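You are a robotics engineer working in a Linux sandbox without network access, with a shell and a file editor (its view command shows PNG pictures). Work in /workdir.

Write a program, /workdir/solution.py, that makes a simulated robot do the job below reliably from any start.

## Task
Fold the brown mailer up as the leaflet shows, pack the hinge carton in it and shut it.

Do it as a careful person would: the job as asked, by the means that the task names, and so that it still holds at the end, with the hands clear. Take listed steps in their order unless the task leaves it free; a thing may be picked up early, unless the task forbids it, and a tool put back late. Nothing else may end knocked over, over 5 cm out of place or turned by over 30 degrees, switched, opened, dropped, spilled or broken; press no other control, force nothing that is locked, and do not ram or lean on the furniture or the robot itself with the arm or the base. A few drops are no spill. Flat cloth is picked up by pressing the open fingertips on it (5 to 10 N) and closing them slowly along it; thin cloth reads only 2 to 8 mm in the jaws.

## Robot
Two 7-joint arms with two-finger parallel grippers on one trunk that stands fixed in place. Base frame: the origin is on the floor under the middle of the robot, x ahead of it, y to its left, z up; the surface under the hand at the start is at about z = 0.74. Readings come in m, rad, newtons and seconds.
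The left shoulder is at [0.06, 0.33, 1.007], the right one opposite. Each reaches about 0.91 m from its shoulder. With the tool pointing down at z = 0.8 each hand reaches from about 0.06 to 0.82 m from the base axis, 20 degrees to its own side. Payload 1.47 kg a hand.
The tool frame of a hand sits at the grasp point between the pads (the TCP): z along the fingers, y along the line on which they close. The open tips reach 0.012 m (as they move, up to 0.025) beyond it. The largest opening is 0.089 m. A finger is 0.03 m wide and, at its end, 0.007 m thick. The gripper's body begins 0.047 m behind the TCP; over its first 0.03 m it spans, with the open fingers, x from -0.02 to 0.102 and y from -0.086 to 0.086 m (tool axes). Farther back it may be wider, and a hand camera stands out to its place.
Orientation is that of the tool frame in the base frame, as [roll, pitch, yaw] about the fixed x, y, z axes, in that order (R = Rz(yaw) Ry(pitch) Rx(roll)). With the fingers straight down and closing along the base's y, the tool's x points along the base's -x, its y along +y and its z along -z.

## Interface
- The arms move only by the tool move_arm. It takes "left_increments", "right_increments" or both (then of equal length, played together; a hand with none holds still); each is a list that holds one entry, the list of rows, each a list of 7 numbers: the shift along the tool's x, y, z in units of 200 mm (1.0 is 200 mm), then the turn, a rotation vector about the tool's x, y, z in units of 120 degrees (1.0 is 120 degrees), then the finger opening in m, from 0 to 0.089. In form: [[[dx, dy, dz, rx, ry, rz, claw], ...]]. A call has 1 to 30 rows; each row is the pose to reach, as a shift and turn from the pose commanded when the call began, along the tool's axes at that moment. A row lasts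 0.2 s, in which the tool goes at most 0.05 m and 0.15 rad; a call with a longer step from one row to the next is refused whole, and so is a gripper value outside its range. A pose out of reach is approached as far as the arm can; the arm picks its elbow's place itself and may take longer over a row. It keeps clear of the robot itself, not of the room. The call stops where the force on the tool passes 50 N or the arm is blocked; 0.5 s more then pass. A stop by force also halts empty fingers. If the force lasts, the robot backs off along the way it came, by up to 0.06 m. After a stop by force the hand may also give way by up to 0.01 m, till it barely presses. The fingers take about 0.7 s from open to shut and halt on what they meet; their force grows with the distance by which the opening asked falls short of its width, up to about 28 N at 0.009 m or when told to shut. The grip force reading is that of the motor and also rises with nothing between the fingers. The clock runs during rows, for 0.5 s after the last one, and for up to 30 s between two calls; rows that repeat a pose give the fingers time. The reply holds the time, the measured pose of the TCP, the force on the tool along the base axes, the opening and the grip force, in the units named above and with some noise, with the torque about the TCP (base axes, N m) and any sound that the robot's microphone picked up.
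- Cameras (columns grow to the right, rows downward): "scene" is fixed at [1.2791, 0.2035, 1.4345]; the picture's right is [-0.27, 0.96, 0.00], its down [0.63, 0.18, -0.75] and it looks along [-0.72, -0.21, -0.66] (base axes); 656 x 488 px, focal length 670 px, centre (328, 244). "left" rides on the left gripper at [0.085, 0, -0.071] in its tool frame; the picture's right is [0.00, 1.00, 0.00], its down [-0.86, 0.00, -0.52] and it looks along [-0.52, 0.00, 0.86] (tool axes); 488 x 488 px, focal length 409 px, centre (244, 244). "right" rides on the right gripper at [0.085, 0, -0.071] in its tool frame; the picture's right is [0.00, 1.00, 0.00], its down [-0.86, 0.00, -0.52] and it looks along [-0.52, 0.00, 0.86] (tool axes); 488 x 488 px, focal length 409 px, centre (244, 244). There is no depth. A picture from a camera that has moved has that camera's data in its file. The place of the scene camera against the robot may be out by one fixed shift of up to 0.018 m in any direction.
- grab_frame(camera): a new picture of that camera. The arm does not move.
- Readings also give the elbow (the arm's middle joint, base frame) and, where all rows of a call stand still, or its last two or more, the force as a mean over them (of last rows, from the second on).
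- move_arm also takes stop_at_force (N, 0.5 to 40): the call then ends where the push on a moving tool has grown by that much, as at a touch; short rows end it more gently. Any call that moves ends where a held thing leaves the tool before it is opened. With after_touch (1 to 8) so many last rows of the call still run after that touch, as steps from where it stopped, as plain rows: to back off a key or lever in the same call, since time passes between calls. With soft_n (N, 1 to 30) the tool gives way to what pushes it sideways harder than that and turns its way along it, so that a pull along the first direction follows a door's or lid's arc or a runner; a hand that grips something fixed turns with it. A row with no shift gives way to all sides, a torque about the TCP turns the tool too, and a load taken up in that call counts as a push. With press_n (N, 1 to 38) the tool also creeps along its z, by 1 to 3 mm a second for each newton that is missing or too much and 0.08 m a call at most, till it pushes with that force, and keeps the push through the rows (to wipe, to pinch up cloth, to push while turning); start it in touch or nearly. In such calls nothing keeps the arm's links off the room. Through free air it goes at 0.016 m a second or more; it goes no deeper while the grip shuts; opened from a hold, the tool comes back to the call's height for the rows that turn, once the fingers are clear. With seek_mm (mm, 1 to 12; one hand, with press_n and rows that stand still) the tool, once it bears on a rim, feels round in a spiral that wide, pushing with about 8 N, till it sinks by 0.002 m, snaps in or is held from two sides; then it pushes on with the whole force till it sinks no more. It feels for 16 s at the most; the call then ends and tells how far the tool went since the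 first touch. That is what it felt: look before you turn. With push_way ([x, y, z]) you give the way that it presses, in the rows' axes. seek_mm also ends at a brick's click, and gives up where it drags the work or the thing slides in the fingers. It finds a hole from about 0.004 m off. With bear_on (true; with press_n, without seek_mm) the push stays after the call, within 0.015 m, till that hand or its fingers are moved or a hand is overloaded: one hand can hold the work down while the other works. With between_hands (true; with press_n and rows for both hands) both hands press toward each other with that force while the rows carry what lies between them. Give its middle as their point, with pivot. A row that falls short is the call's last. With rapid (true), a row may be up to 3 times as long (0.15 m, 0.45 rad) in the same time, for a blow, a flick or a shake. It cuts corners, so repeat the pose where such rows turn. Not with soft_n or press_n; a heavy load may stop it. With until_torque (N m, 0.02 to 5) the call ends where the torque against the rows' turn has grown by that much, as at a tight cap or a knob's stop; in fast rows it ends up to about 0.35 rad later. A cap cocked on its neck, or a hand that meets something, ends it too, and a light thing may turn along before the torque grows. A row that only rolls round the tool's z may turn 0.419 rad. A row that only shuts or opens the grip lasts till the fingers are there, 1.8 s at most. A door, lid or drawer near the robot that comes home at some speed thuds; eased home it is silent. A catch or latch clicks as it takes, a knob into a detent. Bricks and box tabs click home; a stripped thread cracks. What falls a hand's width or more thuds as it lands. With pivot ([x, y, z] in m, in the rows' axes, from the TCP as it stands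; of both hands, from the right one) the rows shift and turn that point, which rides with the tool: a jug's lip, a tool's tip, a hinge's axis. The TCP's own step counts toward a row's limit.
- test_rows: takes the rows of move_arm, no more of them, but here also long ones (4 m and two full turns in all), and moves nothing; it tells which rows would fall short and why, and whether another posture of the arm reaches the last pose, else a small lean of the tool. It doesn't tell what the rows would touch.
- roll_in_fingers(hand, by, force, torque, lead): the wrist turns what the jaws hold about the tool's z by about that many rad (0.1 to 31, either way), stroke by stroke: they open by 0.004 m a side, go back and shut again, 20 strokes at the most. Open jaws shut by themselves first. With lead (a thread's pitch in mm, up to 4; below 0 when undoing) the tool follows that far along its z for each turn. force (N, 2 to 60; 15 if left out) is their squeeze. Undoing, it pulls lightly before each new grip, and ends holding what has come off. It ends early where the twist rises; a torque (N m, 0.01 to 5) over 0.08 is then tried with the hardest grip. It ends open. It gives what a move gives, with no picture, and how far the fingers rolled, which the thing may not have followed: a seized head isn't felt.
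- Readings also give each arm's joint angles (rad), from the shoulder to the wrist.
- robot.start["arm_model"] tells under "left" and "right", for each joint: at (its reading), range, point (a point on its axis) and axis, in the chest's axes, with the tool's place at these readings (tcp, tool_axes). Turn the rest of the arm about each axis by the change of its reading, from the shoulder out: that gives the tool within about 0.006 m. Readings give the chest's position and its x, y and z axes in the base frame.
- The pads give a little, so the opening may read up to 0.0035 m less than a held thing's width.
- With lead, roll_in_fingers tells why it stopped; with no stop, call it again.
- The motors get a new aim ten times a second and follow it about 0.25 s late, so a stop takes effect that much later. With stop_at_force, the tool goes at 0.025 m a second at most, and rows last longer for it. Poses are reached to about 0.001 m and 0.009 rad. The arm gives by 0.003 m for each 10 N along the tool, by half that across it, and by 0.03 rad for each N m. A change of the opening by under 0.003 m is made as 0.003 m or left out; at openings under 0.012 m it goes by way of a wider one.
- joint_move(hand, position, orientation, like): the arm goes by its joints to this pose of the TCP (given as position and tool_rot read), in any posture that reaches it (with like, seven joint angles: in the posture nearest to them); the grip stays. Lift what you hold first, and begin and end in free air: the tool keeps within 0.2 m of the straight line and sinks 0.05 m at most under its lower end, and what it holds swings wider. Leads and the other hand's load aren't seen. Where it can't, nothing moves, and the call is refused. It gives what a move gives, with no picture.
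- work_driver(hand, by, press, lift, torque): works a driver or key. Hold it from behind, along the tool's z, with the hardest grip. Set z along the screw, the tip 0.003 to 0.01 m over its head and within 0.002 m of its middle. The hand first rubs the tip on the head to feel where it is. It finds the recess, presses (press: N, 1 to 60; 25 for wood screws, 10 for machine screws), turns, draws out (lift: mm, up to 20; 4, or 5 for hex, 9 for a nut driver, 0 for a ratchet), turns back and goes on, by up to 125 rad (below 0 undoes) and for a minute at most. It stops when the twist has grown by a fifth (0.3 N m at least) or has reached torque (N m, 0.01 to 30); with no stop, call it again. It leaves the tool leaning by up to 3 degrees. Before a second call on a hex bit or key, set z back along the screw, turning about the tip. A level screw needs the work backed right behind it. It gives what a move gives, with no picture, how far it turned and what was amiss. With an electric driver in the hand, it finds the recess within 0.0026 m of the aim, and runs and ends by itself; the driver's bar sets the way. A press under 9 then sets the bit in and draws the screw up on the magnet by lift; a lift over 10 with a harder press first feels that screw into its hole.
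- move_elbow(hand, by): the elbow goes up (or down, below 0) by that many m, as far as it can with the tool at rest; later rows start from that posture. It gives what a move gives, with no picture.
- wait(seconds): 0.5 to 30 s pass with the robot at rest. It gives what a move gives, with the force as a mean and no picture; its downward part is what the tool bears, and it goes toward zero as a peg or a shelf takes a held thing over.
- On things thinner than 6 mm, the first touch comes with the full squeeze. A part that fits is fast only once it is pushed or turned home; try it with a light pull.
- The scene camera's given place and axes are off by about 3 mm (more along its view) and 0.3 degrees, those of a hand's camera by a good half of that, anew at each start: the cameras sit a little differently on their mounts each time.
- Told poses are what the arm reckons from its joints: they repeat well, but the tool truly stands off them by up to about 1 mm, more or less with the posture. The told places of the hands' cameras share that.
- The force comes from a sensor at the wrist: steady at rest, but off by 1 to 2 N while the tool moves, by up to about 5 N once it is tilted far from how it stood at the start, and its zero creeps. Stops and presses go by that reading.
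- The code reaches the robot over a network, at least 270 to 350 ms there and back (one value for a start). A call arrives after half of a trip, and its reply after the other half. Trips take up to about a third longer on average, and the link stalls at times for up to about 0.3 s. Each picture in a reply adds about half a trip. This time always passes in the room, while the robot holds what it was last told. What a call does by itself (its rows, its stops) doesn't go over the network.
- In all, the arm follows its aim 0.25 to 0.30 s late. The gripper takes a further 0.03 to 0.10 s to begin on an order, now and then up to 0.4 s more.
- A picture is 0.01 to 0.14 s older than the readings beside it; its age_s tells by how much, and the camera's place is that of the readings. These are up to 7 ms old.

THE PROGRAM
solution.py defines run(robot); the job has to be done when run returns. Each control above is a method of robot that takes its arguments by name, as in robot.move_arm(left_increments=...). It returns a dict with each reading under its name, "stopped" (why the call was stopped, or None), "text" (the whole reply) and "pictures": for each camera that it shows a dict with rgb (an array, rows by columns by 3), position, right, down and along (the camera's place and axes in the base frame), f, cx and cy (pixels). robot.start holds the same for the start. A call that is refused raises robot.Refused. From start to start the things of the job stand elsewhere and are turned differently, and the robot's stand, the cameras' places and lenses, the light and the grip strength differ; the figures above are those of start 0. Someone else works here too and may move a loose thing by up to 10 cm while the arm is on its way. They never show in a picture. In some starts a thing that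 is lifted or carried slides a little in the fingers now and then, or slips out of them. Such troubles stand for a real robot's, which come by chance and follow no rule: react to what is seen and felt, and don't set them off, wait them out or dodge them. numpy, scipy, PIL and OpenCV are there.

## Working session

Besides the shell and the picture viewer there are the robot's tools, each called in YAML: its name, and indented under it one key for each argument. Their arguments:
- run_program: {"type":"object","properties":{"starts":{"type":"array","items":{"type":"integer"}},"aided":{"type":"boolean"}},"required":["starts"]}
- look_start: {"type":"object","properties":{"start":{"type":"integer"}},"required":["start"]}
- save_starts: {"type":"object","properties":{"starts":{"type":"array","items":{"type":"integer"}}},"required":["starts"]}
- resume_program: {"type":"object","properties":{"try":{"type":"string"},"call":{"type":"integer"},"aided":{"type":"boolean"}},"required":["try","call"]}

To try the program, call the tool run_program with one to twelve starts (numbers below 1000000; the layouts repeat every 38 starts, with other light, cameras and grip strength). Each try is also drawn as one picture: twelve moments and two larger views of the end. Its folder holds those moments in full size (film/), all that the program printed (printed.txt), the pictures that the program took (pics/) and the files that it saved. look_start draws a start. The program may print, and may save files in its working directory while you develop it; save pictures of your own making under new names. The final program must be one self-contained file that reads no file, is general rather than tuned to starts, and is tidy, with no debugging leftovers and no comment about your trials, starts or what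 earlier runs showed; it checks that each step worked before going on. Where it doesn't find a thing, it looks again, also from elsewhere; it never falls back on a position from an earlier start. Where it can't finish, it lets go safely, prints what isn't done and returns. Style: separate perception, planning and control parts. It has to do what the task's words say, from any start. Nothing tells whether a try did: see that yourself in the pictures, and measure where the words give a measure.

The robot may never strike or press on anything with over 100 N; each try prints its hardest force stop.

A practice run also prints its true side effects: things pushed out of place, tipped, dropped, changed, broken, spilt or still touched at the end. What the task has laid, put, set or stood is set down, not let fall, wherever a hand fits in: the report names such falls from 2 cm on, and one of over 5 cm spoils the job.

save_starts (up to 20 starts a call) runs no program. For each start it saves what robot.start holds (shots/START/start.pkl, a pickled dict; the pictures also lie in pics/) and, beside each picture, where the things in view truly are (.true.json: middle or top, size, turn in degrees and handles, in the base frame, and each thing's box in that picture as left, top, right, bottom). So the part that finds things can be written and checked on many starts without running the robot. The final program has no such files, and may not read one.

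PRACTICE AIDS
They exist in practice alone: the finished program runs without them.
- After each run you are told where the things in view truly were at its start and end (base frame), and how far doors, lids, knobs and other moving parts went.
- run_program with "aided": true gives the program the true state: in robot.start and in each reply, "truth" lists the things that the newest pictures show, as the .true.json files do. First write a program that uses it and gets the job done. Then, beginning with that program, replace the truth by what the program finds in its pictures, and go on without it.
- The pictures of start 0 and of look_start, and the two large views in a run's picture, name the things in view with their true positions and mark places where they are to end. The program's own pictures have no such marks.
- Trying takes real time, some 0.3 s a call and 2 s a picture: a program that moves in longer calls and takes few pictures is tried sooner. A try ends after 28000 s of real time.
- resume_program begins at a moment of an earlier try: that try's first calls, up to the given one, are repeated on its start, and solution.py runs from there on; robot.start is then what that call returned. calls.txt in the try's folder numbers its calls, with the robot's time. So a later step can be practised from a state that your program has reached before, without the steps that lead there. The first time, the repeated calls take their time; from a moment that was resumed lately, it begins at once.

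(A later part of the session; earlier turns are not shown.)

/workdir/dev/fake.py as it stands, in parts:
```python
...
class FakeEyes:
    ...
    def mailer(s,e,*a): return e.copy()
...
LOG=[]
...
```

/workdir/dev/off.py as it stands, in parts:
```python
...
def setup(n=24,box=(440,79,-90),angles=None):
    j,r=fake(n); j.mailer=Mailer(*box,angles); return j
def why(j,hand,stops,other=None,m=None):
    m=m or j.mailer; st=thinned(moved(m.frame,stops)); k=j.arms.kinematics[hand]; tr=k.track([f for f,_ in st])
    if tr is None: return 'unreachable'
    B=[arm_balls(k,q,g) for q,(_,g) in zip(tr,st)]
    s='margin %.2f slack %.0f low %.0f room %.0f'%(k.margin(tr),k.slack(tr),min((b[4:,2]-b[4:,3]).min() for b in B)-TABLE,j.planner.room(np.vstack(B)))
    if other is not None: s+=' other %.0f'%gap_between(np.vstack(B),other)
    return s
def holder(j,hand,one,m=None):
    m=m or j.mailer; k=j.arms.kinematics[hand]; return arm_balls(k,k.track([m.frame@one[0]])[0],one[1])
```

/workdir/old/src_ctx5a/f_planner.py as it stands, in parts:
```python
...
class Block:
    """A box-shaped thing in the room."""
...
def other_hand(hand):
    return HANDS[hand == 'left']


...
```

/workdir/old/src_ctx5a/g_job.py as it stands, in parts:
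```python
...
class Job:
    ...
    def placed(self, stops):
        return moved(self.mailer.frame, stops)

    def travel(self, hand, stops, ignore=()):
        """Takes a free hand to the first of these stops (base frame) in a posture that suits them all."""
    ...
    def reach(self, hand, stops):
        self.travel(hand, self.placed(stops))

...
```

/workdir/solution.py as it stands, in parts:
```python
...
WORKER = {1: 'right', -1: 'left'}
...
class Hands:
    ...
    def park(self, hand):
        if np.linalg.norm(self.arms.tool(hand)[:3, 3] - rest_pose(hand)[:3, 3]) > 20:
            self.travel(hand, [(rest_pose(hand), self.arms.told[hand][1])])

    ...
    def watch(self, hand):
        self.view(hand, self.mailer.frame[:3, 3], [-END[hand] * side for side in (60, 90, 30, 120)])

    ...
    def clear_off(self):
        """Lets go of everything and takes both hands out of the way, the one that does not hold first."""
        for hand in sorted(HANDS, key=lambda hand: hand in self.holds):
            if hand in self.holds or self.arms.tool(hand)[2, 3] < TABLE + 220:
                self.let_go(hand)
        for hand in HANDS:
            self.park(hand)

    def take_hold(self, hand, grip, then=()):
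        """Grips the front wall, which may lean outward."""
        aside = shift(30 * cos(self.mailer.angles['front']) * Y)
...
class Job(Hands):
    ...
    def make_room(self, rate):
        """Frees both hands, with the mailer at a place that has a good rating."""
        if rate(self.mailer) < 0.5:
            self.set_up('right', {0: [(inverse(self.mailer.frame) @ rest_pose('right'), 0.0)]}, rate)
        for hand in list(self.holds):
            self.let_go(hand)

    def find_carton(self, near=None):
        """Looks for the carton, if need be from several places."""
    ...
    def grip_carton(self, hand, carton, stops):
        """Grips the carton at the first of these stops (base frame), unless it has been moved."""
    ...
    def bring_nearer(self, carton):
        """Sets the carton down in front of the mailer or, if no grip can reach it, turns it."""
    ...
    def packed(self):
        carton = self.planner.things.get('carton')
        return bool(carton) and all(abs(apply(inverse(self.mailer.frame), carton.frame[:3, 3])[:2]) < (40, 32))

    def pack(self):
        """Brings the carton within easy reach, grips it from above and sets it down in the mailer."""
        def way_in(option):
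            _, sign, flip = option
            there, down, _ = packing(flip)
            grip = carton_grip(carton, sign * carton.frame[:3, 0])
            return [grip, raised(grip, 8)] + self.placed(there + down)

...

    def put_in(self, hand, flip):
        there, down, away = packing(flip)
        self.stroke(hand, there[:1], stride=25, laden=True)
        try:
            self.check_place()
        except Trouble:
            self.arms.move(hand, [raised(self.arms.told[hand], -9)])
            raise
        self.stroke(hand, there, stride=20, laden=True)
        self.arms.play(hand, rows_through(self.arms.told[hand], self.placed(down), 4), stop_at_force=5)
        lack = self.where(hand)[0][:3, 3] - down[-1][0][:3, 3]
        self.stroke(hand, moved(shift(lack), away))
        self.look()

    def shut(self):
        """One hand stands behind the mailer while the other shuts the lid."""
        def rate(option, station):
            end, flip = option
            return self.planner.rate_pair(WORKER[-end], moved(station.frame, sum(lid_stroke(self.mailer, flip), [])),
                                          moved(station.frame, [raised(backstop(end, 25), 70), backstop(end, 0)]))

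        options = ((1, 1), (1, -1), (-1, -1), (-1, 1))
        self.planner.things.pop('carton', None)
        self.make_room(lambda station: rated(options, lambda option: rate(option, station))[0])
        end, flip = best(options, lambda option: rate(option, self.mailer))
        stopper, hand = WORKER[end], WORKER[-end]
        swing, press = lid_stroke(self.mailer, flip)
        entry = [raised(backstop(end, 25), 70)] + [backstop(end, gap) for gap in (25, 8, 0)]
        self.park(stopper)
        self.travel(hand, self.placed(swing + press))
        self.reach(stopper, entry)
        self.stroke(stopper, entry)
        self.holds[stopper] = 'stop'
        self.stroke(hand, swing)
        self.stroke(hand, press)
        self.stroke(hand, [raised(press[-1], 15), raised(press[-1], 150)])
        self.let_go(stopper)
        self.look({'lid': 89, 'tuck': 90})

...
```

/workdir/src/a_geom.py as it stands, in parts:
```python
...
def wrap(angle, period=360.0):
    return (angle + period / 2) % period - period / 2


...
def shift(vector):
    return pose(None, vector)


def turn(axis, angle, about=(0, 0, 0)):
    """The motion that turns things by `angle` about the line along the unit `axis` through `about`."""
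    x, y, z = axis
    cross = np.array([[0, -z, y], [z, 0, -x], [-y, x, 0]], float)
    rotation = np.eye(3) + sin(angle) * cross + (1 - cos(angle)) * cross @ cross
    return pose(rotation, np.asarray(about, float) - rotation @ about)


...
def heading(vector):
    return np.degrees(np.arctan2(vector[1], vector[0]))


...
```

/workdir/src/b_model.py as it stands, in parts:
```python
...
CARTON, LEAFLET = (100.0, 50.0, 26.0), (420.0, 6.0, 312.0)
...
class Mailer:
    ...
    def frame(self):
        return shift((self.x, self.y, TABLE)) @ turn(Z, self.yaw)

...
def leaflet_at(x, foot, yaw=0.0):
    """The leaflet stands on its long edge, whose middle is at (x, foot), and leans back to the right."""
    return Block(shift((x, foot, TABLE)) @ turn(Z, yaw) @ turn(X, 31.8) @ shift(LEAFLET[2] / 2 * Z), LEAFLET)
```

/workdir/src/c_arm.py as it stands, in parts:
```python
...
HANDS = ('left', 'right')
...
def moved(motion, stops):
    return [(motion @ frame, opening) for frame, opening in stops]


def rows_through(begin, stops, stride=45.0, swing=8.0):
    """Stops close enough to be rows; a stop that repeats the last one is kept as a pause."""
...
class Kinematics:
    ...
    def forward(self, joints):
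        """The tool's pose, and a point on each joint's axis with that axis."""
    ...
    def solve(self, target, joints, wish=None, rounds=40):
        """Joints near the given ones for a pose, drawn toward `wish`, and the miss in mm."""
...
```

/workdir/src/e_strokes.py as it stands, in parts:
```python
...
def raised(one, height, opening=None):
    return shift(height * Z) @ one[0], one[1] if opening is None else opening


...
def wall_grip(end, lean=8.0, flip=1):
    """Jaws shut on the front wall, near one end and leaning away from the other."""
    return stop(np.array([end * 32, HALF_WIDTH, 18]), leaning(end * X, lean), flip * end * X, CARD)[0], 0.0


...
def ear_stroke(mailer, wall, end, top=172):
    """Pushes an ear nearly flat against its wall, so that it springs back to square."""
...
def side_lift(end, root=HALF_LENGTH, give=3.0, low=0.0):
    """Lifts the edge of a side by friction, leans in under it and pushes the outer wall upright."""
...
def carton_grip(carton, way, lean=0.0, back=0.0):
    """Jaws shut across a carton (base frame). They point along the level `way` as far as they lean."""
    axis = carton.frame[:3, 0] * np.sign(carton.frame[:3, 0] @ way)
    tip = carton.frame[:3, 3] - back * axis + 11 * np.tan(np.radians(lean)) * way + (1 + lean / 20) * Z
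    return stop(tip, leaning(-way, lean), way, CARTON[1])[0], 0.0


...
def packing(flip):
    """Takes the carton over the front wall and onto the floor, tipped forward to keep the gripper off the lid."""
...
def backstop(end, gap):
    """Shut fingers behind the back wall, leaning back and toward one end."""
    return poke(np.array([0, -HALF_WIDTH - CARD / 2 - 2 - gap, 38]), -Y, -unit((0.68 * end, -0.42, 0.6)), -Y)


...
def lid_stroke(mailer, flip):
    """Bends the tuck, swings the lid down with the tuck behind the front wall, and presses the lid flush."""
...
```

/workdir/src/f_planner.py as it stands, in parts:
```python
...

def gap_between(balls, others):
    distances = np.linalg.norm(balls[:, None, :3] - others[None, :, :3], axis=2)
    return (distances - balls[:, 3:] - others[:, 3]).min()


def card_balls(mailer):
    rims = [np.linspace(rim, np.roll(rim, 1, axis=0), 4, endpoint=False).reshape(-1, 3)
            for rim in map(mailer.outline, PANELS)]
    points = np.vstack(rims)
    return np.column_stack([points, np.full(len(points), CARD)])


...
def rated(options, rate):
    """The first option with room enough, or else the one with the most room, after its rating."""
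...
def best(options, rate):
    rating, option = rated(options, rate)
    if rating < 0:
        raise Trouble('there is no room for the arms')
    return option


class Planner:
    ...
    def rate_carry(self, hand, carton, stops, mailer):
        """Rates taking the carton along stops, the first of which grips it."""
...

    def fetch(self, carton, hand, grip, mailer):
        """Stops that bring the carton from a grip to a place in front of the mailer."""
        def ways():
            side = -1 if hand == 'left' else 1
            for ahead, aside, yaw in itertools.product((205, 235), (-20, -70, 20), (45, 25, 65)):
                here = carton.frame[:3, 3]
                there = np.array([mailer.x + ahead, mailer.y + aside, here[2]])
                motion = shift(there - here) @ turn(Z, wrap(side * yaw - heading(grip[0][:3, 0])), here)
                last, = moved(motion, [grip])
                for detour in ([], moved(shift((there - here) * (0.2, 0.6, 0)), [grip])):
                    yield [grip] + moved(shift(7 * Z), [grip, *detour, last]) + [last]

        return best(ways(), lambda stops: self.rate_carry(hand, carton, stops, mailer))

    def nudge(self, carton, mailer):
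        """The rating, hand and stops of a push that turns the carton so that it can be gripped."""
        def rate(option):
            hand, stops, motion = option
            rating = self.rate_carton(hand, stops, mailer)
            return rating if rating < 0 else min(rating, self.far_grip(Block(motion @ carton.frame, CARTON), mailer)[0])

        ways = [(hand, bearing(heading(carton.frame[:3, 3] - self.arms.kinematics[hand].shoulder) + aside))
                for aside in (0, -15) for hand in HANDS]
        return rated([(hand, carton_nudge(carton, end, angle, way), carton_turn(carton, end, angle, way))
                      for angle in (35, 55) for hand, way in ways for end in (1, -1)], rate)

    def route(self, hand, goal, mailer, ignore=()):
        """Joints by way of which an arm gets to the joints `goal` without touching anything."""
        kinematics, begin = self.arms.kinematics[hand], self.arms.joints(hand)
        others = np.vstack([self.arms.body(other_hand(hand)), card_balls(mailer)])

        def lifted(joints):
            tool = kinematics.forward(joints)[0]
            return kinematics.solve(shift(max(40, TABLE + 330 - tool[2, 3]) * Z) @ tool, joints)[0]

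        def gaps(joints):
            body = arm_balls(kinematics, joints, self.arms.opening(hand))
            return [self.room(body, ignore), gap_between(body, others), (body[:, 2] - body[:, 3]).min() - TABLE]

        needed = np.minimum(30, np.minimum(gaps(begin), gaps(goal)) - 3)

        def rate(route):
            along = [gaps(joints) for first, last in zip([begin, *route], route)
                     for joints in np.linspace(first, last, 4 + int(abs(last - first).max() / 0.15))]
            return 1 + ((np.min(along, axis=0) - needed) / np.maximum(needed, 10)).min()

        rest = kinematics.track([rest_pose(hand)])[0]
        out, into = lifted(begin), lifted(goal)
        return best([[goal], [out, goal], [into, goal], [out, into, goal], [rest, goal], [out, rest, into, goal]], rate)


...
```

```bash
cd /workdir && cat dev/aid.py dev/fake.py dev/off.py dev/e18.py mk.sh
```

```text
# ---------------- practice helpers
import pickle, json, time, traceback
np.set_printoptions(precision=1,suppress=True,linewidth=200)
TN={'front wall':'front','back wall':'back','lid':'lid','tuck flap':'tuck'}
for e_,w_ in ((1,'left'),(-1,'right')):
    for a_,b_ in (('front ear','front ear'),('back ear','back ear'),('outer wall','outer'),('wall top','top'),('inner wall','inner'),('lid wing','wing')): TN[w_+' '+a_]=(b_,e_)
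def short(n): return n if isinstance(n,str) else ''.join(w[0] for w in n[0].split())+('+' if n[1]>0 else '-')
def show(m): return '(%.1f %.1f %.1f) '%(m.x,m.y,m.yaw)+' '.join('%s=%.0f'%(short(k),v) for k,v in m.angles.items() if abs(v)>2.5)
def from_truth(things,old=None):
    T={t['name'].replace('brown mailer ',''):t for t in things}
    m=old.copy() if old else Mailer(0,0,0)
    for k,t in T.items():
        if k in TN: m.angles[TN[k]]=t['now']
    m.tilt=None
    if 'brown mailer' in T:
        t=T['brown mailer']; m.x,m.y,m.yaw=t['centre'][0]*1000,t['centre'][1]*1000,wrap(t['yaw']+180); m.tilt=t['tilt']
    m.T=T
    return m
def true_things(T):
    l=T.get('mailer leaflet',{'centre':[0.65,-0.154,0.873],'yaw':180}); c=T.get('hinge carton')
    out={'leaflet':leaflet_at(l['centre'][0]*1e3,l['centre'][1]*1e3+95,wrap(l['yaw'],180))}
    if c: out['carton']=Block(shift(np.array(c['centre'])*1e3)@turn(Z,c['yaw']),CARTON)
    return out
def first_truth(n):
    th=[]
    for c in ('scene','left','right'):
        d=json.load(open(f'/workdir/shots/{n%38}/pics/000_{c}.true.json')); th+=d if isinstance(d,list) else d.get('things',d)
    return th
class TrueEyes:
    """truth instead of pictures; keeps the pictures with their truth for offline work"""
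    def __init__(s,robot,arms): s.r=robot; s.a=arms; s.k=0; s.tag=''
    def truth(s,info,cams=('scene','left','right')):
        out=[]; pics={}
        for c in cams:
            r=s.r.grab_frame(camera=c); out+=r.get('truth',[]); p=dict(r['pictures'][c]); p['rgb']=cv2.imencode('.jpg',p['rgb'],[1,97,cv2.IMWRITE_JPEG_SAMPLING_FACTOR,0x111111])[1]; pics[c]=p
            if 'heard' in r: print('   HEARD in picture',r['heard'])
        pickle.dump(dict(pics=pics,truth=out,tag=s.tag,bodies={h:s.a.body(h) for h in HANDS},tools={h:s.a.tool(h) for h in HANDS},openings={h:s.a.opening(h) for h in HANDS},**info),open('look%02d.pkl'%s.k,'wb')); s.k+=1
        return out
    def survey(s):
        m=from_truth(s.r.start.get('truth',[])+s.truth({})); print('survey',show(m)); return m,true_things(m.T)
    def mailer(s,e,changes,held):
        m=from_truth(s.truth(dict(expected=(e.x,e.y,e.yaw,e.angles),changes=changes,held=held)),e); d=apply(inverse(e.frame),m.frame[:3,3])
        print('  see%d t=%.0f'%(s.k-1,s.a.reply['clock']),'off %.1f %.1f %.1f tilt %s'%(d[0],d[1],wrap(m.yaw-e.yaw),m.tilt),' '.join('%s=%.0f'%(short(k),v) for k,v in m.angles.items() if k in changes or abs(v-e.angles[k])>4),'(%.0f %.0f %.0f)'%(m.x,m.y,m.yaw)); return m
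    def carton(s,m):
        c=true_things(from_truth(s.truth(dict(carton=(m.x,m.y,m.yaw,m.angles)))).T).get('carton'); print('  carton',c and (c.frame[:3,3],round(heading(c.frame[:3,0])))); return c
class LoudArms(Arms):
    job=None; loud=False
    def st(s,h):
        m=s.job.mailer; I=inverse(m.frame); T=s.tool(h); g=s.opening(h); txt=s.reply['text']; extra=''
        if 'heard' in s.reply: extra+=' HEARD '+str(s.reply['heard'])
        for w in ('short',):
            if w in txt: extra+=' ['+txt[max(0,txt.find(w)-40):txt.find(w)+40].replace('\n',' ')+']'
        return '%s%s F%s g%.1f'%(h[0],apply(I@T,(0,0,finger_reach(g))),I[:3,:3]@s.force(h),g)+('/%.0fN'%s.reply[h+'_finger_force'] if 5<g<50 else '')+(' STOP '+s.reply['stopped'][:80] if s.reply['stopped'] else '')+extra
    def play(s,h,rows,**o):
        r=Arms.play(s,h,rows,**o)
        if s.job.mailer and (s.loud or r or 'short' in s.reply['text'] or 'heard' in s.reply):
            d=''
            if 'truth' in s.reply:
                a=s.now(); ch={k:v for k,v in a.angles.items() if abs(v-s.last.get(k,0))>1.5}; s.last|=ch
                d='box %s %.0f t%s '%(apply(inverse(s.job.mailer.frame),a.frame[:3,3])[:2],wrap(a.yaw-s.job.mailer.yaw),a.tilt)+' '.join('%s=%.0f'%(short(k),v) for k,v in ch.items())
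            print('   %.0f'%s.reply['clock'],s.st(h),d)
        return r
    last={}
    seen=None
    def now(s):
        s.seen=from_truth(s.reply.get('truth',[]),s.seen or s.job.mailer); return s.seen
def chunks(job,hand,stops,n):
    for a in range(0,len(stops),n): job.stroke(hand,stops[a:a+n])
_rated=rated
def rated(options,rate):
    import sys
    r=_rated(options,rate); f=sys._getframe(1)
    if f.f_code.co_name=='best' and r[0]<0.9: print('   (%s rates %.2f)'%(f.f_back.f_code.co_name,r[0]))
    return r
def go(job,first=0,last=99):
    for k,(name,step,done) in enumerate(job.steps()):
        if first<=k<=last:
            job.eyes.tag='%d %s'%(k,name); print('--',k,name,'t=%.0f'%job.arms.reply['clock']); job.carry_out(name,step,done)
def practice(robot,start=None,holds=None):
    """for resumed runs give the start number and what the hands hold"""
    if start is not None: robot.start['arm_model']=pickle.load(open('/workdir/shots/%d/start.pkl'%(start%38),'rb'))['arm_model']
    arms=LoudArms(robot); job=Job(arms,TrueEyes(robot,arms)); arms.job=job
    if start is None: job.survey()
    else:
        job.mailer,job.planner.things=job.eyes.survey(); job.planner.things['leaflet']=true_things(from_truth(first_truth(start)).T)['leaflet']
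    for h,k in (holds or {}).items(): arms.told[h]=(arms.told[h][0],0.0); job.holds[h]=k
    return job
"""offline dry run: a robot that goes exactly where it is told; the mailer does what is expected"""
import sys,glob; sys.path.insert(0,'/workdir')
exec(''.join(open(f).read() for f in sorted(glob.glob('/workdir/src/[a-y]_*.py'))+['/workdir/dev/aid.py']))
class FakeRobot:
    Refused=KeyboardInterrupt
    def __init__(s,n):
        s.start=pickle.load(open('/workdir/shots/%d/start.pkl'%n,'rb')); s.n=n
        s.k={h:Kinematics(s.start,h) for h in HANDS}; s.q={h:np.array(s.start[h+'_joint angles']) for h in HANDS}
        s.T={h:s.k[h].forward(s.q[h])[0] for h in HANDS}; s.g={h:88. for h in HANDS}; s.t=0; s.bad=[]; s.jumps=0; s.job=None
    def reply(s):
        r=dict(clock=s.t,stopped=None,text='')
        for h in HANDS:
            names={f.name for f in traceback.extract_stack()}
            r[h+'_position']=s.T[h][:3,3]/1e3; r[h+'_tool_rot']=Rotation.from_matrix(s.T[h][:3,:3]).as_euler('xyz'); r[h+'_joint angles']=s.q[h]
            r[h+'_opening']=max(s.g[h],50 if 'grip_carton' in names else 9 if 'pinch_side' in names else 2.5)/1e3
            r[h+'_contact_force']=np.array([0,0,20.*(s.job.holds.get(h)=='press')])
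        return r
    def move_arm(s,**k):
        for h in HANDS:
            if h+'_increments' in k:
                T0=s.T[h]; rows=k[h+'_increments'][0]
                for r in rows:
                    s.T[h]=T0@pose(Rotation.from_rotvec(np.radians(120*np.array(r[3:6]))).as_matrix(),200*np.array(r[:3])); s.g[h]=r[6]*1e3
                    s.q[h],e=s.k[h].solve(s.T[h],s.q[h])
                    if e>1: s.bad.append((h,round(e),[f.name for f in traceback.extract_stack()][-6:-3]))
        s.t+=0.2*len(rows)+0.9; return s.reply()
    def joint_move(s,hand,position,orientation,like):
        s.T[hand]=pose(Rotation.from_euler('xyz',orientation).as_matrix(),np.array(position)*1e3); s.q[hand]=np.array(like); s.t+=2.2; s.jumps+=1; return s.reply()
class FakeEyes:
    def __init__(s,n): s.m=from_truth(first_truth(n)); s.c=true_things(s.m.T)['carton']
    def survey(s): return s.m,true_things(s.m.T)
    def mailer(s,e,*a): return e.copy()
    def carton(s,m): return s.c
LOG=[]
def rated(options,rate):
    r=_rated(options,rate); f=sys._getframe(1)
    if f.f_code.co_name=='best' and r[0]<0.9: LOG.append('%s:%.2f'%(f.f_back.f_code.co_name,r[0]))
    return r
def fake(n):
    r=FakeRobot(n); a=Arms(r); e=FakeEyes(n); j=Job(a,e); r.job=j
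    j.feel_edge=lambda hand,stop_at,way,reach,force:(j.stroke(hand,[stop_at(reach,-1)]),(reach,force/1.8,-1))[1]; a.bear=lambda *x:None
    P=j.planner; fetch,nudge,put,far=P.fetch,P.nudge,j.put_in,P.far_grip
    def f2(c,h,g,m):
        st=fetch(c,h,g,m); way=unit(g[0][:3,0]*(1,1,0)); c2=carton_at(*c.frame[:2,3],heading(way)); e.next=Block(st[-1][0]@inverse(g[0])@c2.frame,CARTON)
        LOG.append('fetch %s lean %.0f skew %.0f r%.1f'%(h,np.degrees(np.arccos(-g[0][2,2])),wrap(heading(way)-heading(c.frame[:3,0]),180),far(c,m)[0])); return st
    def n2(c,m):
        x=nudge(c,m); LOG.append('nudge %.2f'%x[0]); e.next=x[1] and Block(x[1][2]@c.frame,CARTON); return x
    bn=j.bring_nearer
    def b2(c): bn(c); e.c=e.next
    def p2(*x): put(*x); e.c=carton_at(j.mailer.x,j.mailer.y,j.mailer.yaw,3)
    P.fetch,P.nudge,j.put_in,j.bring_nearer=f2,n2,p2,b2
    j.survey(); return j,r
def dry(n):
    j,r=fake(n); out=[]; t=time.time(); last=None
    for k,(name,step,done) in enumerate(j.steps()):
        LOG.clear()
        try: step(); assert done()
        except Trouble as e: out.append('%d FAILS %s %s'%(k,e,LOG)); break
        p=(round(j.mailer.x),round(j.mailer.y),round(j.mailer.yaw))
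        if LOG or r.bad or p!=last: out.append('%d%s%s%s'%(k,p if p!=last else '',LOG or '',r.bad[:1] or '')); r.bad=[]; last=p
    print(n,'t=%.0f jumps %d cpu %.0f'%(r.t,r.jumps,time.time()-t),' '.join(out),flush=True)
if __name__=='__main__':
    for n in sys.argv[1:]: dry(int(n))
import sys; sys.path.insert(0,'/workdir')
_n=__name__; __name__='off'
exec(open('/workdir/dev/fake.py').read())
def setup(n=24,box=(440,79,-90),angles=None):
    j,r=fake(n); j.mailer=Mailer(*box,angles); return j
def why(j,hand,stops,other=None,m=None):
    m=m or j.mailer; st=thinned(moved(m.frame,stops)); k=j.arms.kinematics[hand]; tr=k.track([f for f,_ in st])
    if tr is None: return 'unreachable'
    B=[arm_balls(k,q,g) for q,(_,g) in zip(tr,st)]
    s='margin %.2f slack %.0f low %.0f room %.0f'%(k.margin(tr),k.slack(tr),min((b[4:,2]-b[4:,3]).min() for b in B)-TABLE,j.planner.room(np.vstack(B)))
    if other is not None: s+=' other %.0f'%gap_between(np.vstack(B),other)
    return s
def holder(j,hand,one,m=None):
    m=m or j.mailer; k=j.arms.kinematics[hand]; return arm_balls(k,k.track([m.frame@one[0]])[0],one[1])
def run(robot):
    j=practice(robot); j.arms.loud=True
    try: go(j); print('DONE',show(j.mailer))
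    except Trouble as e: print('GAVE UP',e)
    j.clear_off()
#!/bin/sh
cd /workdir; cat src/[a-y]_*.py dev/aid.py dev/$1.py > solution.py; python -c "import solution"
```

View /workdir/start0/pics/000_scene.png

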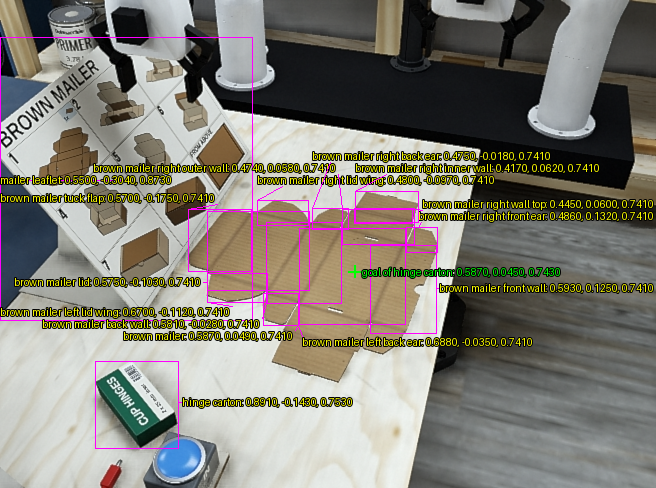

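```bash
cd /workdir && export OMP_NUM_THREADS=1 && cat > dev/t3.py <<'E'
exec(open('/workdir/dev/off.py').read())
A={'front':90,'back':90,'lid':10,'tuck':55}
for e in (1,-1): A|={('outer',e):90,('top',e):90,('inner',e):90,('front ear',e):90,('back ear',e):90,('wing',e):94}
j=setup(24,(480,79,-90),A)
for h in HANDS: j.park(h)
try: j.shut()
except Trouble as e: traceback.print_exc()
print(LOG)
for end,flip in ((1, 1), (1, -1), (-1, -1), (-1, 1)):
    st=sum(lid_stroke(j.mailer,flip),[])
    b=holder(j,WORKER[end],backstop(end,0))
    print(end,flip,why(j,WORKER[-end],st,b),'|',why(j,WORKER[end],[raised(backstop(end,25),70),backstop(end,0)]))
    for name,one in (('hover',st[0]),):
        c=holder(j,WORKER[-end],one)
        print('   ',gap_between(c,holder(j,WORKER[end],raised(backstop(end,25),70))),gap_between(c,holder(j,WORKER[end],backstop(end,25))),gap_between(c,b), gap_between(card_balls(j.mailer),holder(j,WORKER[end],raised(backstop(end,25),70))))
E
python dev/t3.py
```

```text
['route:-0.16']
1 1 margin 0.73 slack 161 low 93 room 212 other 36 | margin 0.48 slack 335 low 36 room 91
    43.455201164078645 93.80857450851826 86.0924226216499 55.85567844896693
1 -1 margin 0.59 slack 161 low 93 room 275 other 36 | margin 0.48 slack 335 low 36 room 91
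    43.54102394741979 93.86197756459975 86.13497892148499 55.85567844896693
-1 -1 margin 1.17 slack 76 low 93 room 180 other 36 | margin 0.35 slack 378 low 36 room 283
    43.53297255479531 93.86300210286771 86.13567973828351 55.838854576334725
-1 1 margin 0.35 slack 76 low 93 room 180 other 36 | margin 0.35 slack 378 low 36 room 283
    43.532939652982066 93.8629680254239 86.13564571517286 55.838854576334725Traceback (most recent call last):
  File "/workdir/dev/t3.py", line 6, in <module>
    try: j.shut()
         ~~~~~~^^
  File "<string>", line 1416, in shut
  File "<string>", line 996, in reach
  File "<string>", line 954, in travel
  File "<string>", line 900, in route
  File "<string>", line 758, in best
off.Trouble: there is no room for the arms
```

```bash
cd /workdir && export OMP_NUM_THREADS=1 && python - <<'E'
import re
p='src/g_job.py'; s=open(p).read()
s=s.replace("""        self.park(stopper)
        self.travel(hand, self.placed(swing + press))
        self.reach(stopper, entry)
""","""        self.park(hand)
        self.travel(stopper, self.placed(entry))
        self.reach(hand, swing + press)
""")
open(p,'w').write(s)
p='src/f_planner.py'; s=open(p).read()
s=s.replace("""        def gaps(joints):
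            body""","""        def backed(joints):
            return kinematics.solve(kinematics.forward(joints)[0] @ shift(-110 * Z), joints)[0]

        def gaps(joints):
            body""")
s=s.replace("""        out, into = lifted(begin), lifted(goal)
        return best([[goal], [out, goal], [into, goal], [out, into, goal], [rest, goal], [out, rest, into, goal]], rate)
""","""        routes = [[*out, *between, *into, goal] for out in ([], [lifted(begin)], [backed(begin)])
                  for between in ([], [rest]) for into in ([], [lifted(goal)], [backed(goal)])]
        return best(sorted(routes, key=len), rate)
""")
open(p,'w').write(s)
E
python dev/t3.py | head -3; sed -i 's/try: step(); assert done()/try:\n            step()\n            if not done(): raise Trouble("not done")/' dev/fake.py; (python dev/fake.py 24 0 > /tmp/a.txt & python dev/fake.py 11 3 > /tmp/b.txt; wait); cat /tmp/a.txt /tmp/b.txt
```

```text
[]
1 1 margin 1.15 slack 170 low 93 room 212 other 36 | margin 0.48 slack 335 low 36 room 91
    81.11601012048185 116.8847971249796 98.19652797233306 60.80642859055334
24 t=394 jumps 37 cpu 14 0(566, 59, 1) 1(480, 81, -75) 2(480, 81, -90) 3(480, 81, -105) 16['fetch left lean 35 skew 0 r1.5']
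0 t=405 jumps 38 cpu 21 0(587, 49, -4) 1(480, 81, -90) 3(480, 81, -105) 16['fetch:0.79', 'fetch right lean 45 skew -22 r0.6', 'fetch left lean 0 skew 0 r2.3']
11 t=401 jumps 38 cpu 32 0(536, 232, 28) 1(480, 231, -90)['break_back:0.78'] 2(520, 231, -75) 3(480, 231, -105) 16['fetch left lean 35 skew 0 r2.1']
3 t=405 jumps 41 cpu 18 0(590, -43, -10) 1(480, -11, -90)[('left', 2, ['break_back', 'stroke', 'move'])] 2(480, -11, -105) 3(480, 9, -90) 13(480, -11, -105) 15(480, -11, -90) 16 FAILS not done ['fetch right lean 22 skew 0 r2.9', 'fetch right lean 0 skew 0 r1.9', 'fetch right lean 0 skew 0 r1.9', 'fetch right lean 0 skew 0 r1.9', 'fetch right lean 0 skew 0 r1.9', 'fetch right lean 0 skew 0 r1.9']
```

```bash
cd /workdir && export OMP_NUM_THREADS=1 && cat > dev/t3.py <<'E'
exec(open('/workdir/dev/off.py').read())
A={'front':90,'back':70}
for box in ((480,81,-90),(480,81,-105),(440,81,-90),(480,-11,-90),(480,231,-90)):
  j=setup(24,box,A); j.planner.things={'leaflet':leaflet_at(600,box[1]-372+95)}
  print(box, j.planner.things['leaflet'].frame[1,3])
  for end in (1,-1):
    b=holder(j,WORKER[-end],wall_grip(-end))
    print('  hold',end,why(j,WORKER[-end],[wall_grip(-end)]))
    for wall in ('back','front'):
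        print('  ',end,wall,why(j,WORKER[end],sum(ear_stroke(j.mailer,wall,end),[]),b))
    print('  ',end,'lift',why(j,WORKER[end],sum(side_lift(end),[]),b))
E
python dev/t3.py
```

```text
(480, 81, -90) -278.2051040974817
  hold 1 margin 1.06 slack 219 low 60 room 297
   1 back margin 0.47 slack 161 low 16 room 5 other 50
   1 front margin 0.98 slack 189 low 52 room 38 other 39
   1 lift margin 0.91 slack 231 low 42 room 27 other 68
  hold -1 margin 0.95 slack 142 low 60 room 143
   -1 back margin 0.45 slack 200 low 16 room 340 other 50
   -1 front margin 0.84 slack 211 low 52 room 334 other 39
   -1 lift margin 0.83 slack 247 low 42 room 361 other 68
(480, 81, -105) -278.2051040974817
  hold 1 margin 1.15 slack 198 low 60 room 283
   1 back margin 0.32 slack 204 low 16 room 30 other 50
   1 front margin 0.75 slack 236 low 52 room 29 other 39
   1 lift margin 0.63 slack 273 low 42 room 31 other 68
  hold -1 margin 0.68 slack 164 low 60 room 136
   -1 back margin 0.70 slack 124 low 16 room 344 other 50
   -1 front margin 1.02 slack 146 low 52 room 325 other 39
   -1 lift margin 1.03 slack 167 low 42 room 352 other 68
(440, 81, -90) -278.2051040974817
  hold 1 margin 0.91 slack 256 low 60 room 297
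   1 back margin 0.34 slack 195 low 16 room 15 other 50
   1 front margin 0.85 slack 224 low 52 room 38 other 39
   1 lift margin 0.78 slack 262 low 42 room 27 other 68
  hold -1 margin 0.92 slack 174 low 60 room 143
   -1 back margin 0.32 slack 237 low 16 room 340 other 50
   -1 front margin 0.71 slack 249 low 52 room 334 other 39
   -1 lift margin 0.68 slack 283 low 42 room 361 other 68
(480, -11, -90) -370.2051040974817
  hold 1 margin 1.08 slack 180 low 60 room 297
   1 back margin 0.42 slack 194 low 16 room 5 other 50
   1 front margin 0.90 slack 211 low 52 room 38 other 39
   1 lift margin 0.85 slack 255 low 42 room 27 other 68
  hold -1 margin 1.12 slack 190 low 60 room 143
   -1 back margin 0.42 slack 188 low 16 room 340 other 50
   -1 front margin 0.92 slack 208 low 52 room 334 other 39
   -1 lift margin 0.86 slack 250 low 42 room 361 other 68
(480, 231, -90) -128.2051040974817
  hold 1 margin 0.93 slack 251 low 60 room 297
   1 back margin 0.73 slack 84 low 16 room 5 other 50
   1 front margin 0.98 slack 116 low 52 room 38 other 39
   1 lift margin 1.07 slack 151 low 42 room 27 other 68
  hold -1 margin 0.73 slack 43 low 60 room 136
   -1 back margin 0.58 slack 157 low 16 room 340 other 50
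   -1 front margin 0.83 slack 182 low 52 room 334 other 39
   -1 lift margin 0.86 slack 194 low 42 room 361 other 68
```

```bash
cd /workdir && export OMP_NUM_THREADS=1 && python - <<'E'
p='src/f_planner.py'; s=open(p).read()
old=s[s.index("    def fetch(self"):s.index("    def nudge(self")]
new='''    def way_in(self, carton, mailer):
        """The rating of the best way to pack the carton from above, with its first stops and the flip of the hand."""
        def ways():
            for sign, flip in itertools.product((1, -1), (-1, 1)):
                grip = carton_grip(carton, sign * carton.frame[:3, 0])
                yield [grip, raised(grip, 8)] + moved(mailer.frame, sum(packing(flip)[:2], [])), flip

        def rate(way):
            stops, _ = way
            rating = self.rate(PACKER, rows_through(stops[0], stops[1:]), ignore=('carton',))
            return rating if rating < 0 else min(rating, self.rate_carry(PACKER, carton, stops[:3], mailer))

        return rated(ways(), rate)

    def fetch(self, carton, hand, grip, mailer):
        """Stops that bring the carton from a grip to a place in front of the mailer, from which it can be packed."""
        def ways():
            side = -1 if hand == 'left' else 1
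            for ahead, aside, yaw in itertools.product((205, 185, 235), (-20, 30, -70, 80), (45, 25, 65)):
                here = carton.frame[:3, 3]
                there = np.array([mailer.x + ahead, mailer.y + aside, here[2]])
                motion = shift(there - here) @ turn(Z, wrap(side * yaw - heading(grip[0][:3, 0])), here)
                last, = moved(motion, [grip])
                for detour in ([], moved(shift((there - here) * (0.2, 0.6, 0)), [grip])):
                    yield [grip] + moved(shift(7 * Z), [grip, *detour, last]) + [last], motion

        def rate(way):
            stops, motion = way
            rating = self.rate_carry(hand, carton, stops, mailer)
            return rating if rating < 0 else min(rating, self.way_in(Block(motion @ carton.frame, CARTON), mailer)[0])

        return best(ways(), rate)[0]

'''
s=s.replace(old,new).replace("def gap_between(balls, others):","PACKER = 'left'\n\n\ndef gap_between(balls, others):")
open(p,'w').write(s)
p='src/g_job.py'; s=open(p).read()
old=s[s.index("        def way_in(option):"):s.index("    def put_in(self")]
new='''        self.make_room(lambda station: self.planner.rate(PACKER, moved(station.frame, packing(-1)[0]), ignore=('carton',)))
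        self.park(other_hand(PACKER))
        for _ in range(6):
            carton = self.find_carton()
            if self.packed():
                return
            rating, way = self.planner.way_in(carton, self.mailer)
            if rating < 0.35:
                self.bring_nearer(carton)
                continue
            self.watch(other_hand(PACKER))
            if self.grip_carton(PACKER, carton, way[0]):
                self.put_in(PACKER, way[1])
                self.find_carton()
                return

'''
s=s.replace(old,new)
open(p,'w').write(s)
E
(python dev/fake.py 3 $(seq 1 2 37 | grep -v '^3$') > /tmp/a.txt 2>&1 & python dev/fake.py $(seq 0 2 37) > /tmp/b.txt 2>&1; wait); cat /tmp/a.txt /tmp/b.txt
```

```text
3 t=412 jumps 39 cpu 22 0(590, -43, -10) 1(480, -11, -90)[('left', 2, ['break_back', 'stroke', 'move'])] 2(480, -11, -105) 3(480, 9, -90) 13(480, -11, -105) 15(480, -11, -90) 16['fetch right lean 22 skew 0 r2.9', 'fetch left lean 0 skew 0 r1.4']
1 t=411 jumps 44 cpu 19 0(656, 236, -24)['fold_front:0.75'] 1(480, 231, -105) 2(520, 231, -75) 3(480, 231, -90) 16['fetch left lean 35 skew 0 r1.3'] 17['route:0.81']
5 t=35 jumps 4 cpu 2 0(514, 163, -28) 1 FAILS the hand cannot get there []
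7 t=403 jumps 37 cpu 21 0(588, 42, -18) 1(480, 81, -105) 2(480, 81, -90) 3(480, 81, -105) 16['fetch right lean 45 skew -22 r1.2', 'fetch left lean 0 skew 0 r2.3']
9 t=405 jumps 37 cpu 37 0(571, 79, 32) 1(440, 107, -75)['break_back:0.70', 'break_back:0.70'] 2(480, 87, -90) 3(480, 87, -105) 16['fetch right lean 35 skew -12 r1.5', 'fetch left lean 0 skew -0 r2.4']
11 t=401 jumps 38 cpu 37 0(536, 232, 28) 1(480, 231, -90)['break_back:0.78'] 2(520, 231, -75) 3(480, 231, -105) 16['fetch left lean 35 skew 0 r2.1']
13 t=403 jumps 37 cpu 24 0(517, 46, -20) 1(480, 81, -105) 2(480, 81, -90)['fold_back:0.89'] 3(480, 81, -105) 16['fetch right lean 47 skew 12 r1.6', 'fetch left lean 0 skew 0 r2.3']
15 t=389 jumps 36 cpu 11 0(444, 98, -31) 1(480, 131, -90) 3(480, 131, -105) 16['fetch left lean 35 skew 12 r1.5']
17 t=407 jumps 38 cpu 32 0(563, 32, 32) 1(440, 101, -75)['break_back:0.70', 'break_back:0.70'] 2(480, 81, -90) 3(480, 81, -105) 16['fetch right lean 35 skew -12 r1.3', 'fetch left lean 0 skew -0 r2.3']
19 t=400 jumps 38 cpu 21 0(518, 156, 0) 1(480, 181, -105) 2(480, 201, -75)['fold_back:0.54'] 3(480, 181, -105) 16['fetch left lean 22 skew 0 r1.1']
21 t=399 jumps 38 cpu 21 0(525, 146, -4) 1(480, 181, -105) 2(480, 201, -75)['fold_back:0.69'] 3(480, 181, -105) 16['fetch left lean 22 skew 0 r2.9']
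23 t=405 jumps 38 cpu 31 0(557, 88, 4) 1(440, 101, -75)['break_back:0.70', 'break_back:0.70'] 2(480, 81, -90) 3(480, 81, -105) 16['fetch right lean 35 skew 0 r1.4', 'fetch left lean 0 skew 0 r2.3']
25 t=3 jumps 0 cpu 0 0 FAILS there is no room for the arms ['fold_front:-inf']
27 t=410 jumps 40 cpu 14 0(544, 103, -9) 1(480, 133, -90) 2(520, 133, -90) 3(480, 133, -105) 16['fetch right lean 45 skew 22 r1.0', 'fetch left lean 0 skew 0 r3.2']
29 t=412 jumps 40 cpu 23 0(611, 126, 1) 1(480, 131, -105)['route:0.09'] 2(480, 131, -90)['fold_back:0.33'] 3(480, 131, -105) 16['fetch right lean 35 skew 0 r1.0', 'fetch left lean 0 skew 0 r3.2']
31 t=331 jumps 29 cpu 18 0(615, 117, -9) 1(480, 138, -90) 2(520, 138, -90) 3(480, 138, -105) 16 FAILS the carton is out of reach ['nudge -0.92']
33 t=406 jumps 38 cpu 13 0(516, -19, -54) 1(480, 31, -105) 3(480, 51, -90) 13(480, 31, -105) 15(480, 31, -90) 16['fetch right lean 0 skew 0 r1.6', 'fetch left lean 0 skew -0 r1.2']
35 t=409 jumps 39 cpu 15 0(592, 82, 7) 1(480, 81, -105) 2(480, 81, -90) 3(480, 81, -105) 16['fetch right lean 47 skew 12 r1.5', 'fetch left lean 0 skew 0 r2.3']
37 t=411 jumps 39 cpu 20 0(580, -28, -31) 1(480, -14, -90) 2(480, -14, -105) 3(480, 6, -90) 13(480, -14, -105) 15(480, -14, -90) 16['fetch right lean 35 skew 12 r1.3', 'fetch left lean 0 skew 0 r1.3']
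0 t=405 jumps 38 cpu 43 0(587, 49, -4) 1(480, 81, -90) 3(480, 81, -105) 16['fetch:0.79', 'fetch right lean 45 skew -22 r0.6', 'fetch left lean 0 skew 0 r2.3']
2 t=419 jumps 40 cpu 22 0(612, 33, -6) 1(480, 31, -90) 2(480, 31, -105) 3(480, 51, -90) 13(480, 31, -105) 15(480, 31, -90) 16['nudge 1.23', 'fetch right lean 47 skew 12 r1.2', 'fetch left lean 0 skew 0 r1.2']
4 t=388 jumps 35 cpu 14 0(533, 128, -2) 1(480, 152, -90) 2(520, 152, -90) 16['fetch left lean 35 skew -12 r1.8']
6 t=409 jumps 39 cpu 30 0(549, 71, 28) 1(440, 108, -75)['break_back:0.70', 'break_back:0.70'] 2(480, 88, -90) 3(480, 88, -105) 16['fetch right lean 35 skew 0 r1.2', 'fetch left lean 0 skew -0 r2.4']
8 t=401 jumps 39 cpu 24 0(583, 188, 5) 1(480, 181, -90) 2(520, 201, -75) 3(480, 181, -105) 16['fetch left lean 45 skew 22 r0.9']
10 t=390 jumps 35 cpu 14 0(590, 70, -34) 1(480, 81, -105) 2(480, 81, -90) 3(480, 81, -105) 16['fetch left lean 35 skew 12 r1.0']
12 t=404 jumps 41 cpu 59 0(622, 167, -7) 1(480, 231, -90) 2(520, 231, -75) 3(480, 231, -90) 16['nudge -0.42', 'fetch:0.49', 'fetch left lean 45 skew 22 r0.3'] 17['route:0.81']
14 t=409 jumps 43 cpu 15 0(636, 238, -16) 1(480, 231, -105) 2(520, 231, -75) 3(480, 231, -90) 16['fetch left lean 22 skew 0 r1.7'] 17['route:0.81']
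16 t=403 jumps 37 cpu 35 0(543, 54, 4) 1(440, 101, -75)['break_back:0.70', 'break_back:0.70'] 2(480, 81, -90) 3(480, 81, -105) 16['fetch right lean 35 skew -12 r1.3', 'fetch left lean 0 skew 0 r2.3']
18 t=389 jumps 36 cpu 11 0(503, 88, -24) 1(480, 131, -90) 3(480, 131, -105) 16['fetch left lean 35 skew 0 r1.3']
20 t=403 jumps 37 cpu 30 0(567, 58, 5) 1(440, 101, -75)['break_back:0.70', 'break_back:0.70'] 2(480, 81, -90) 3(480, 81, -105) 16['fetch right lean 22 skew 0 r1.0', 'fetch left lean 0 skew 0 r2.3']
22 t=33 jumps 3 cpu 3 0(590, 59, -32) 1 FAILS the hand cannot get there []
24 t=394 jumps 37 cpu 16 0(566, 59, 1) 1(480, 81, -75) 2(480, 81, -90) 3(480, 81, -105) 16['fetch left lean 35 skew 0 r1.5']
26 t=397 jumps 36 cpu 23 0(566, 87, -12) 1(480, 83, -105) 2['fold_back:0.76'] 16['fetch right lean 35 skew 12 r1.3', 'fetch left lean 0 skew 0 r2.3']
28 t=410 jumps 38 cpu 23 0(496, 2, -7) 1(520, 31, -75) 2(480, 31, -105) 3(480, 51, -90) 13(480, 31, -105) 15(480, 31, -90) 16['fetch right lean 35 skew -12 r1.2', 'fetch left lean 0 skew 0 r1.2']
30 t=404 jumps 37 cpu 12 0(613, 53, -17) 1(480, 81, -105) 2(480, 81, -90) 3(480, 81, -105) 16['fetch right lean 22 skew 0 r2.1', 'fetch left lean 0 skew 0 r2.3']
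32 t=348 jumps 36 cpu 30 0(635, 216, -8) 1(480, 231, -105) 2(520, 231, -75) 3(480, 231, -90) 16 FAILS the carton is out of reach ['nudge -0.02']
34 t=407 jumps 41 cpu 19 0(614, 223, 4) 1(480, 231, -105) 2(480, 231, -75)['fold_back:0.11'] 3(480, 231, -90) 16['fetch left lean 47 skew -12 r0.9'] 17['route:0.81']
36 t=407 jumps 37 cpu 11 0(581, 5, -5) 1(480, 38, -105) 3(480, 58, -90) 13(480, 38, -105) 15(480, 38, -90) 16['fetch right lean 35 skew -22 r1.1', 'fetch left lean 0 skew 0 r1.4']
```

```bash
cd /workdir && ./mk.sh e18
```

```text
(no output)
```

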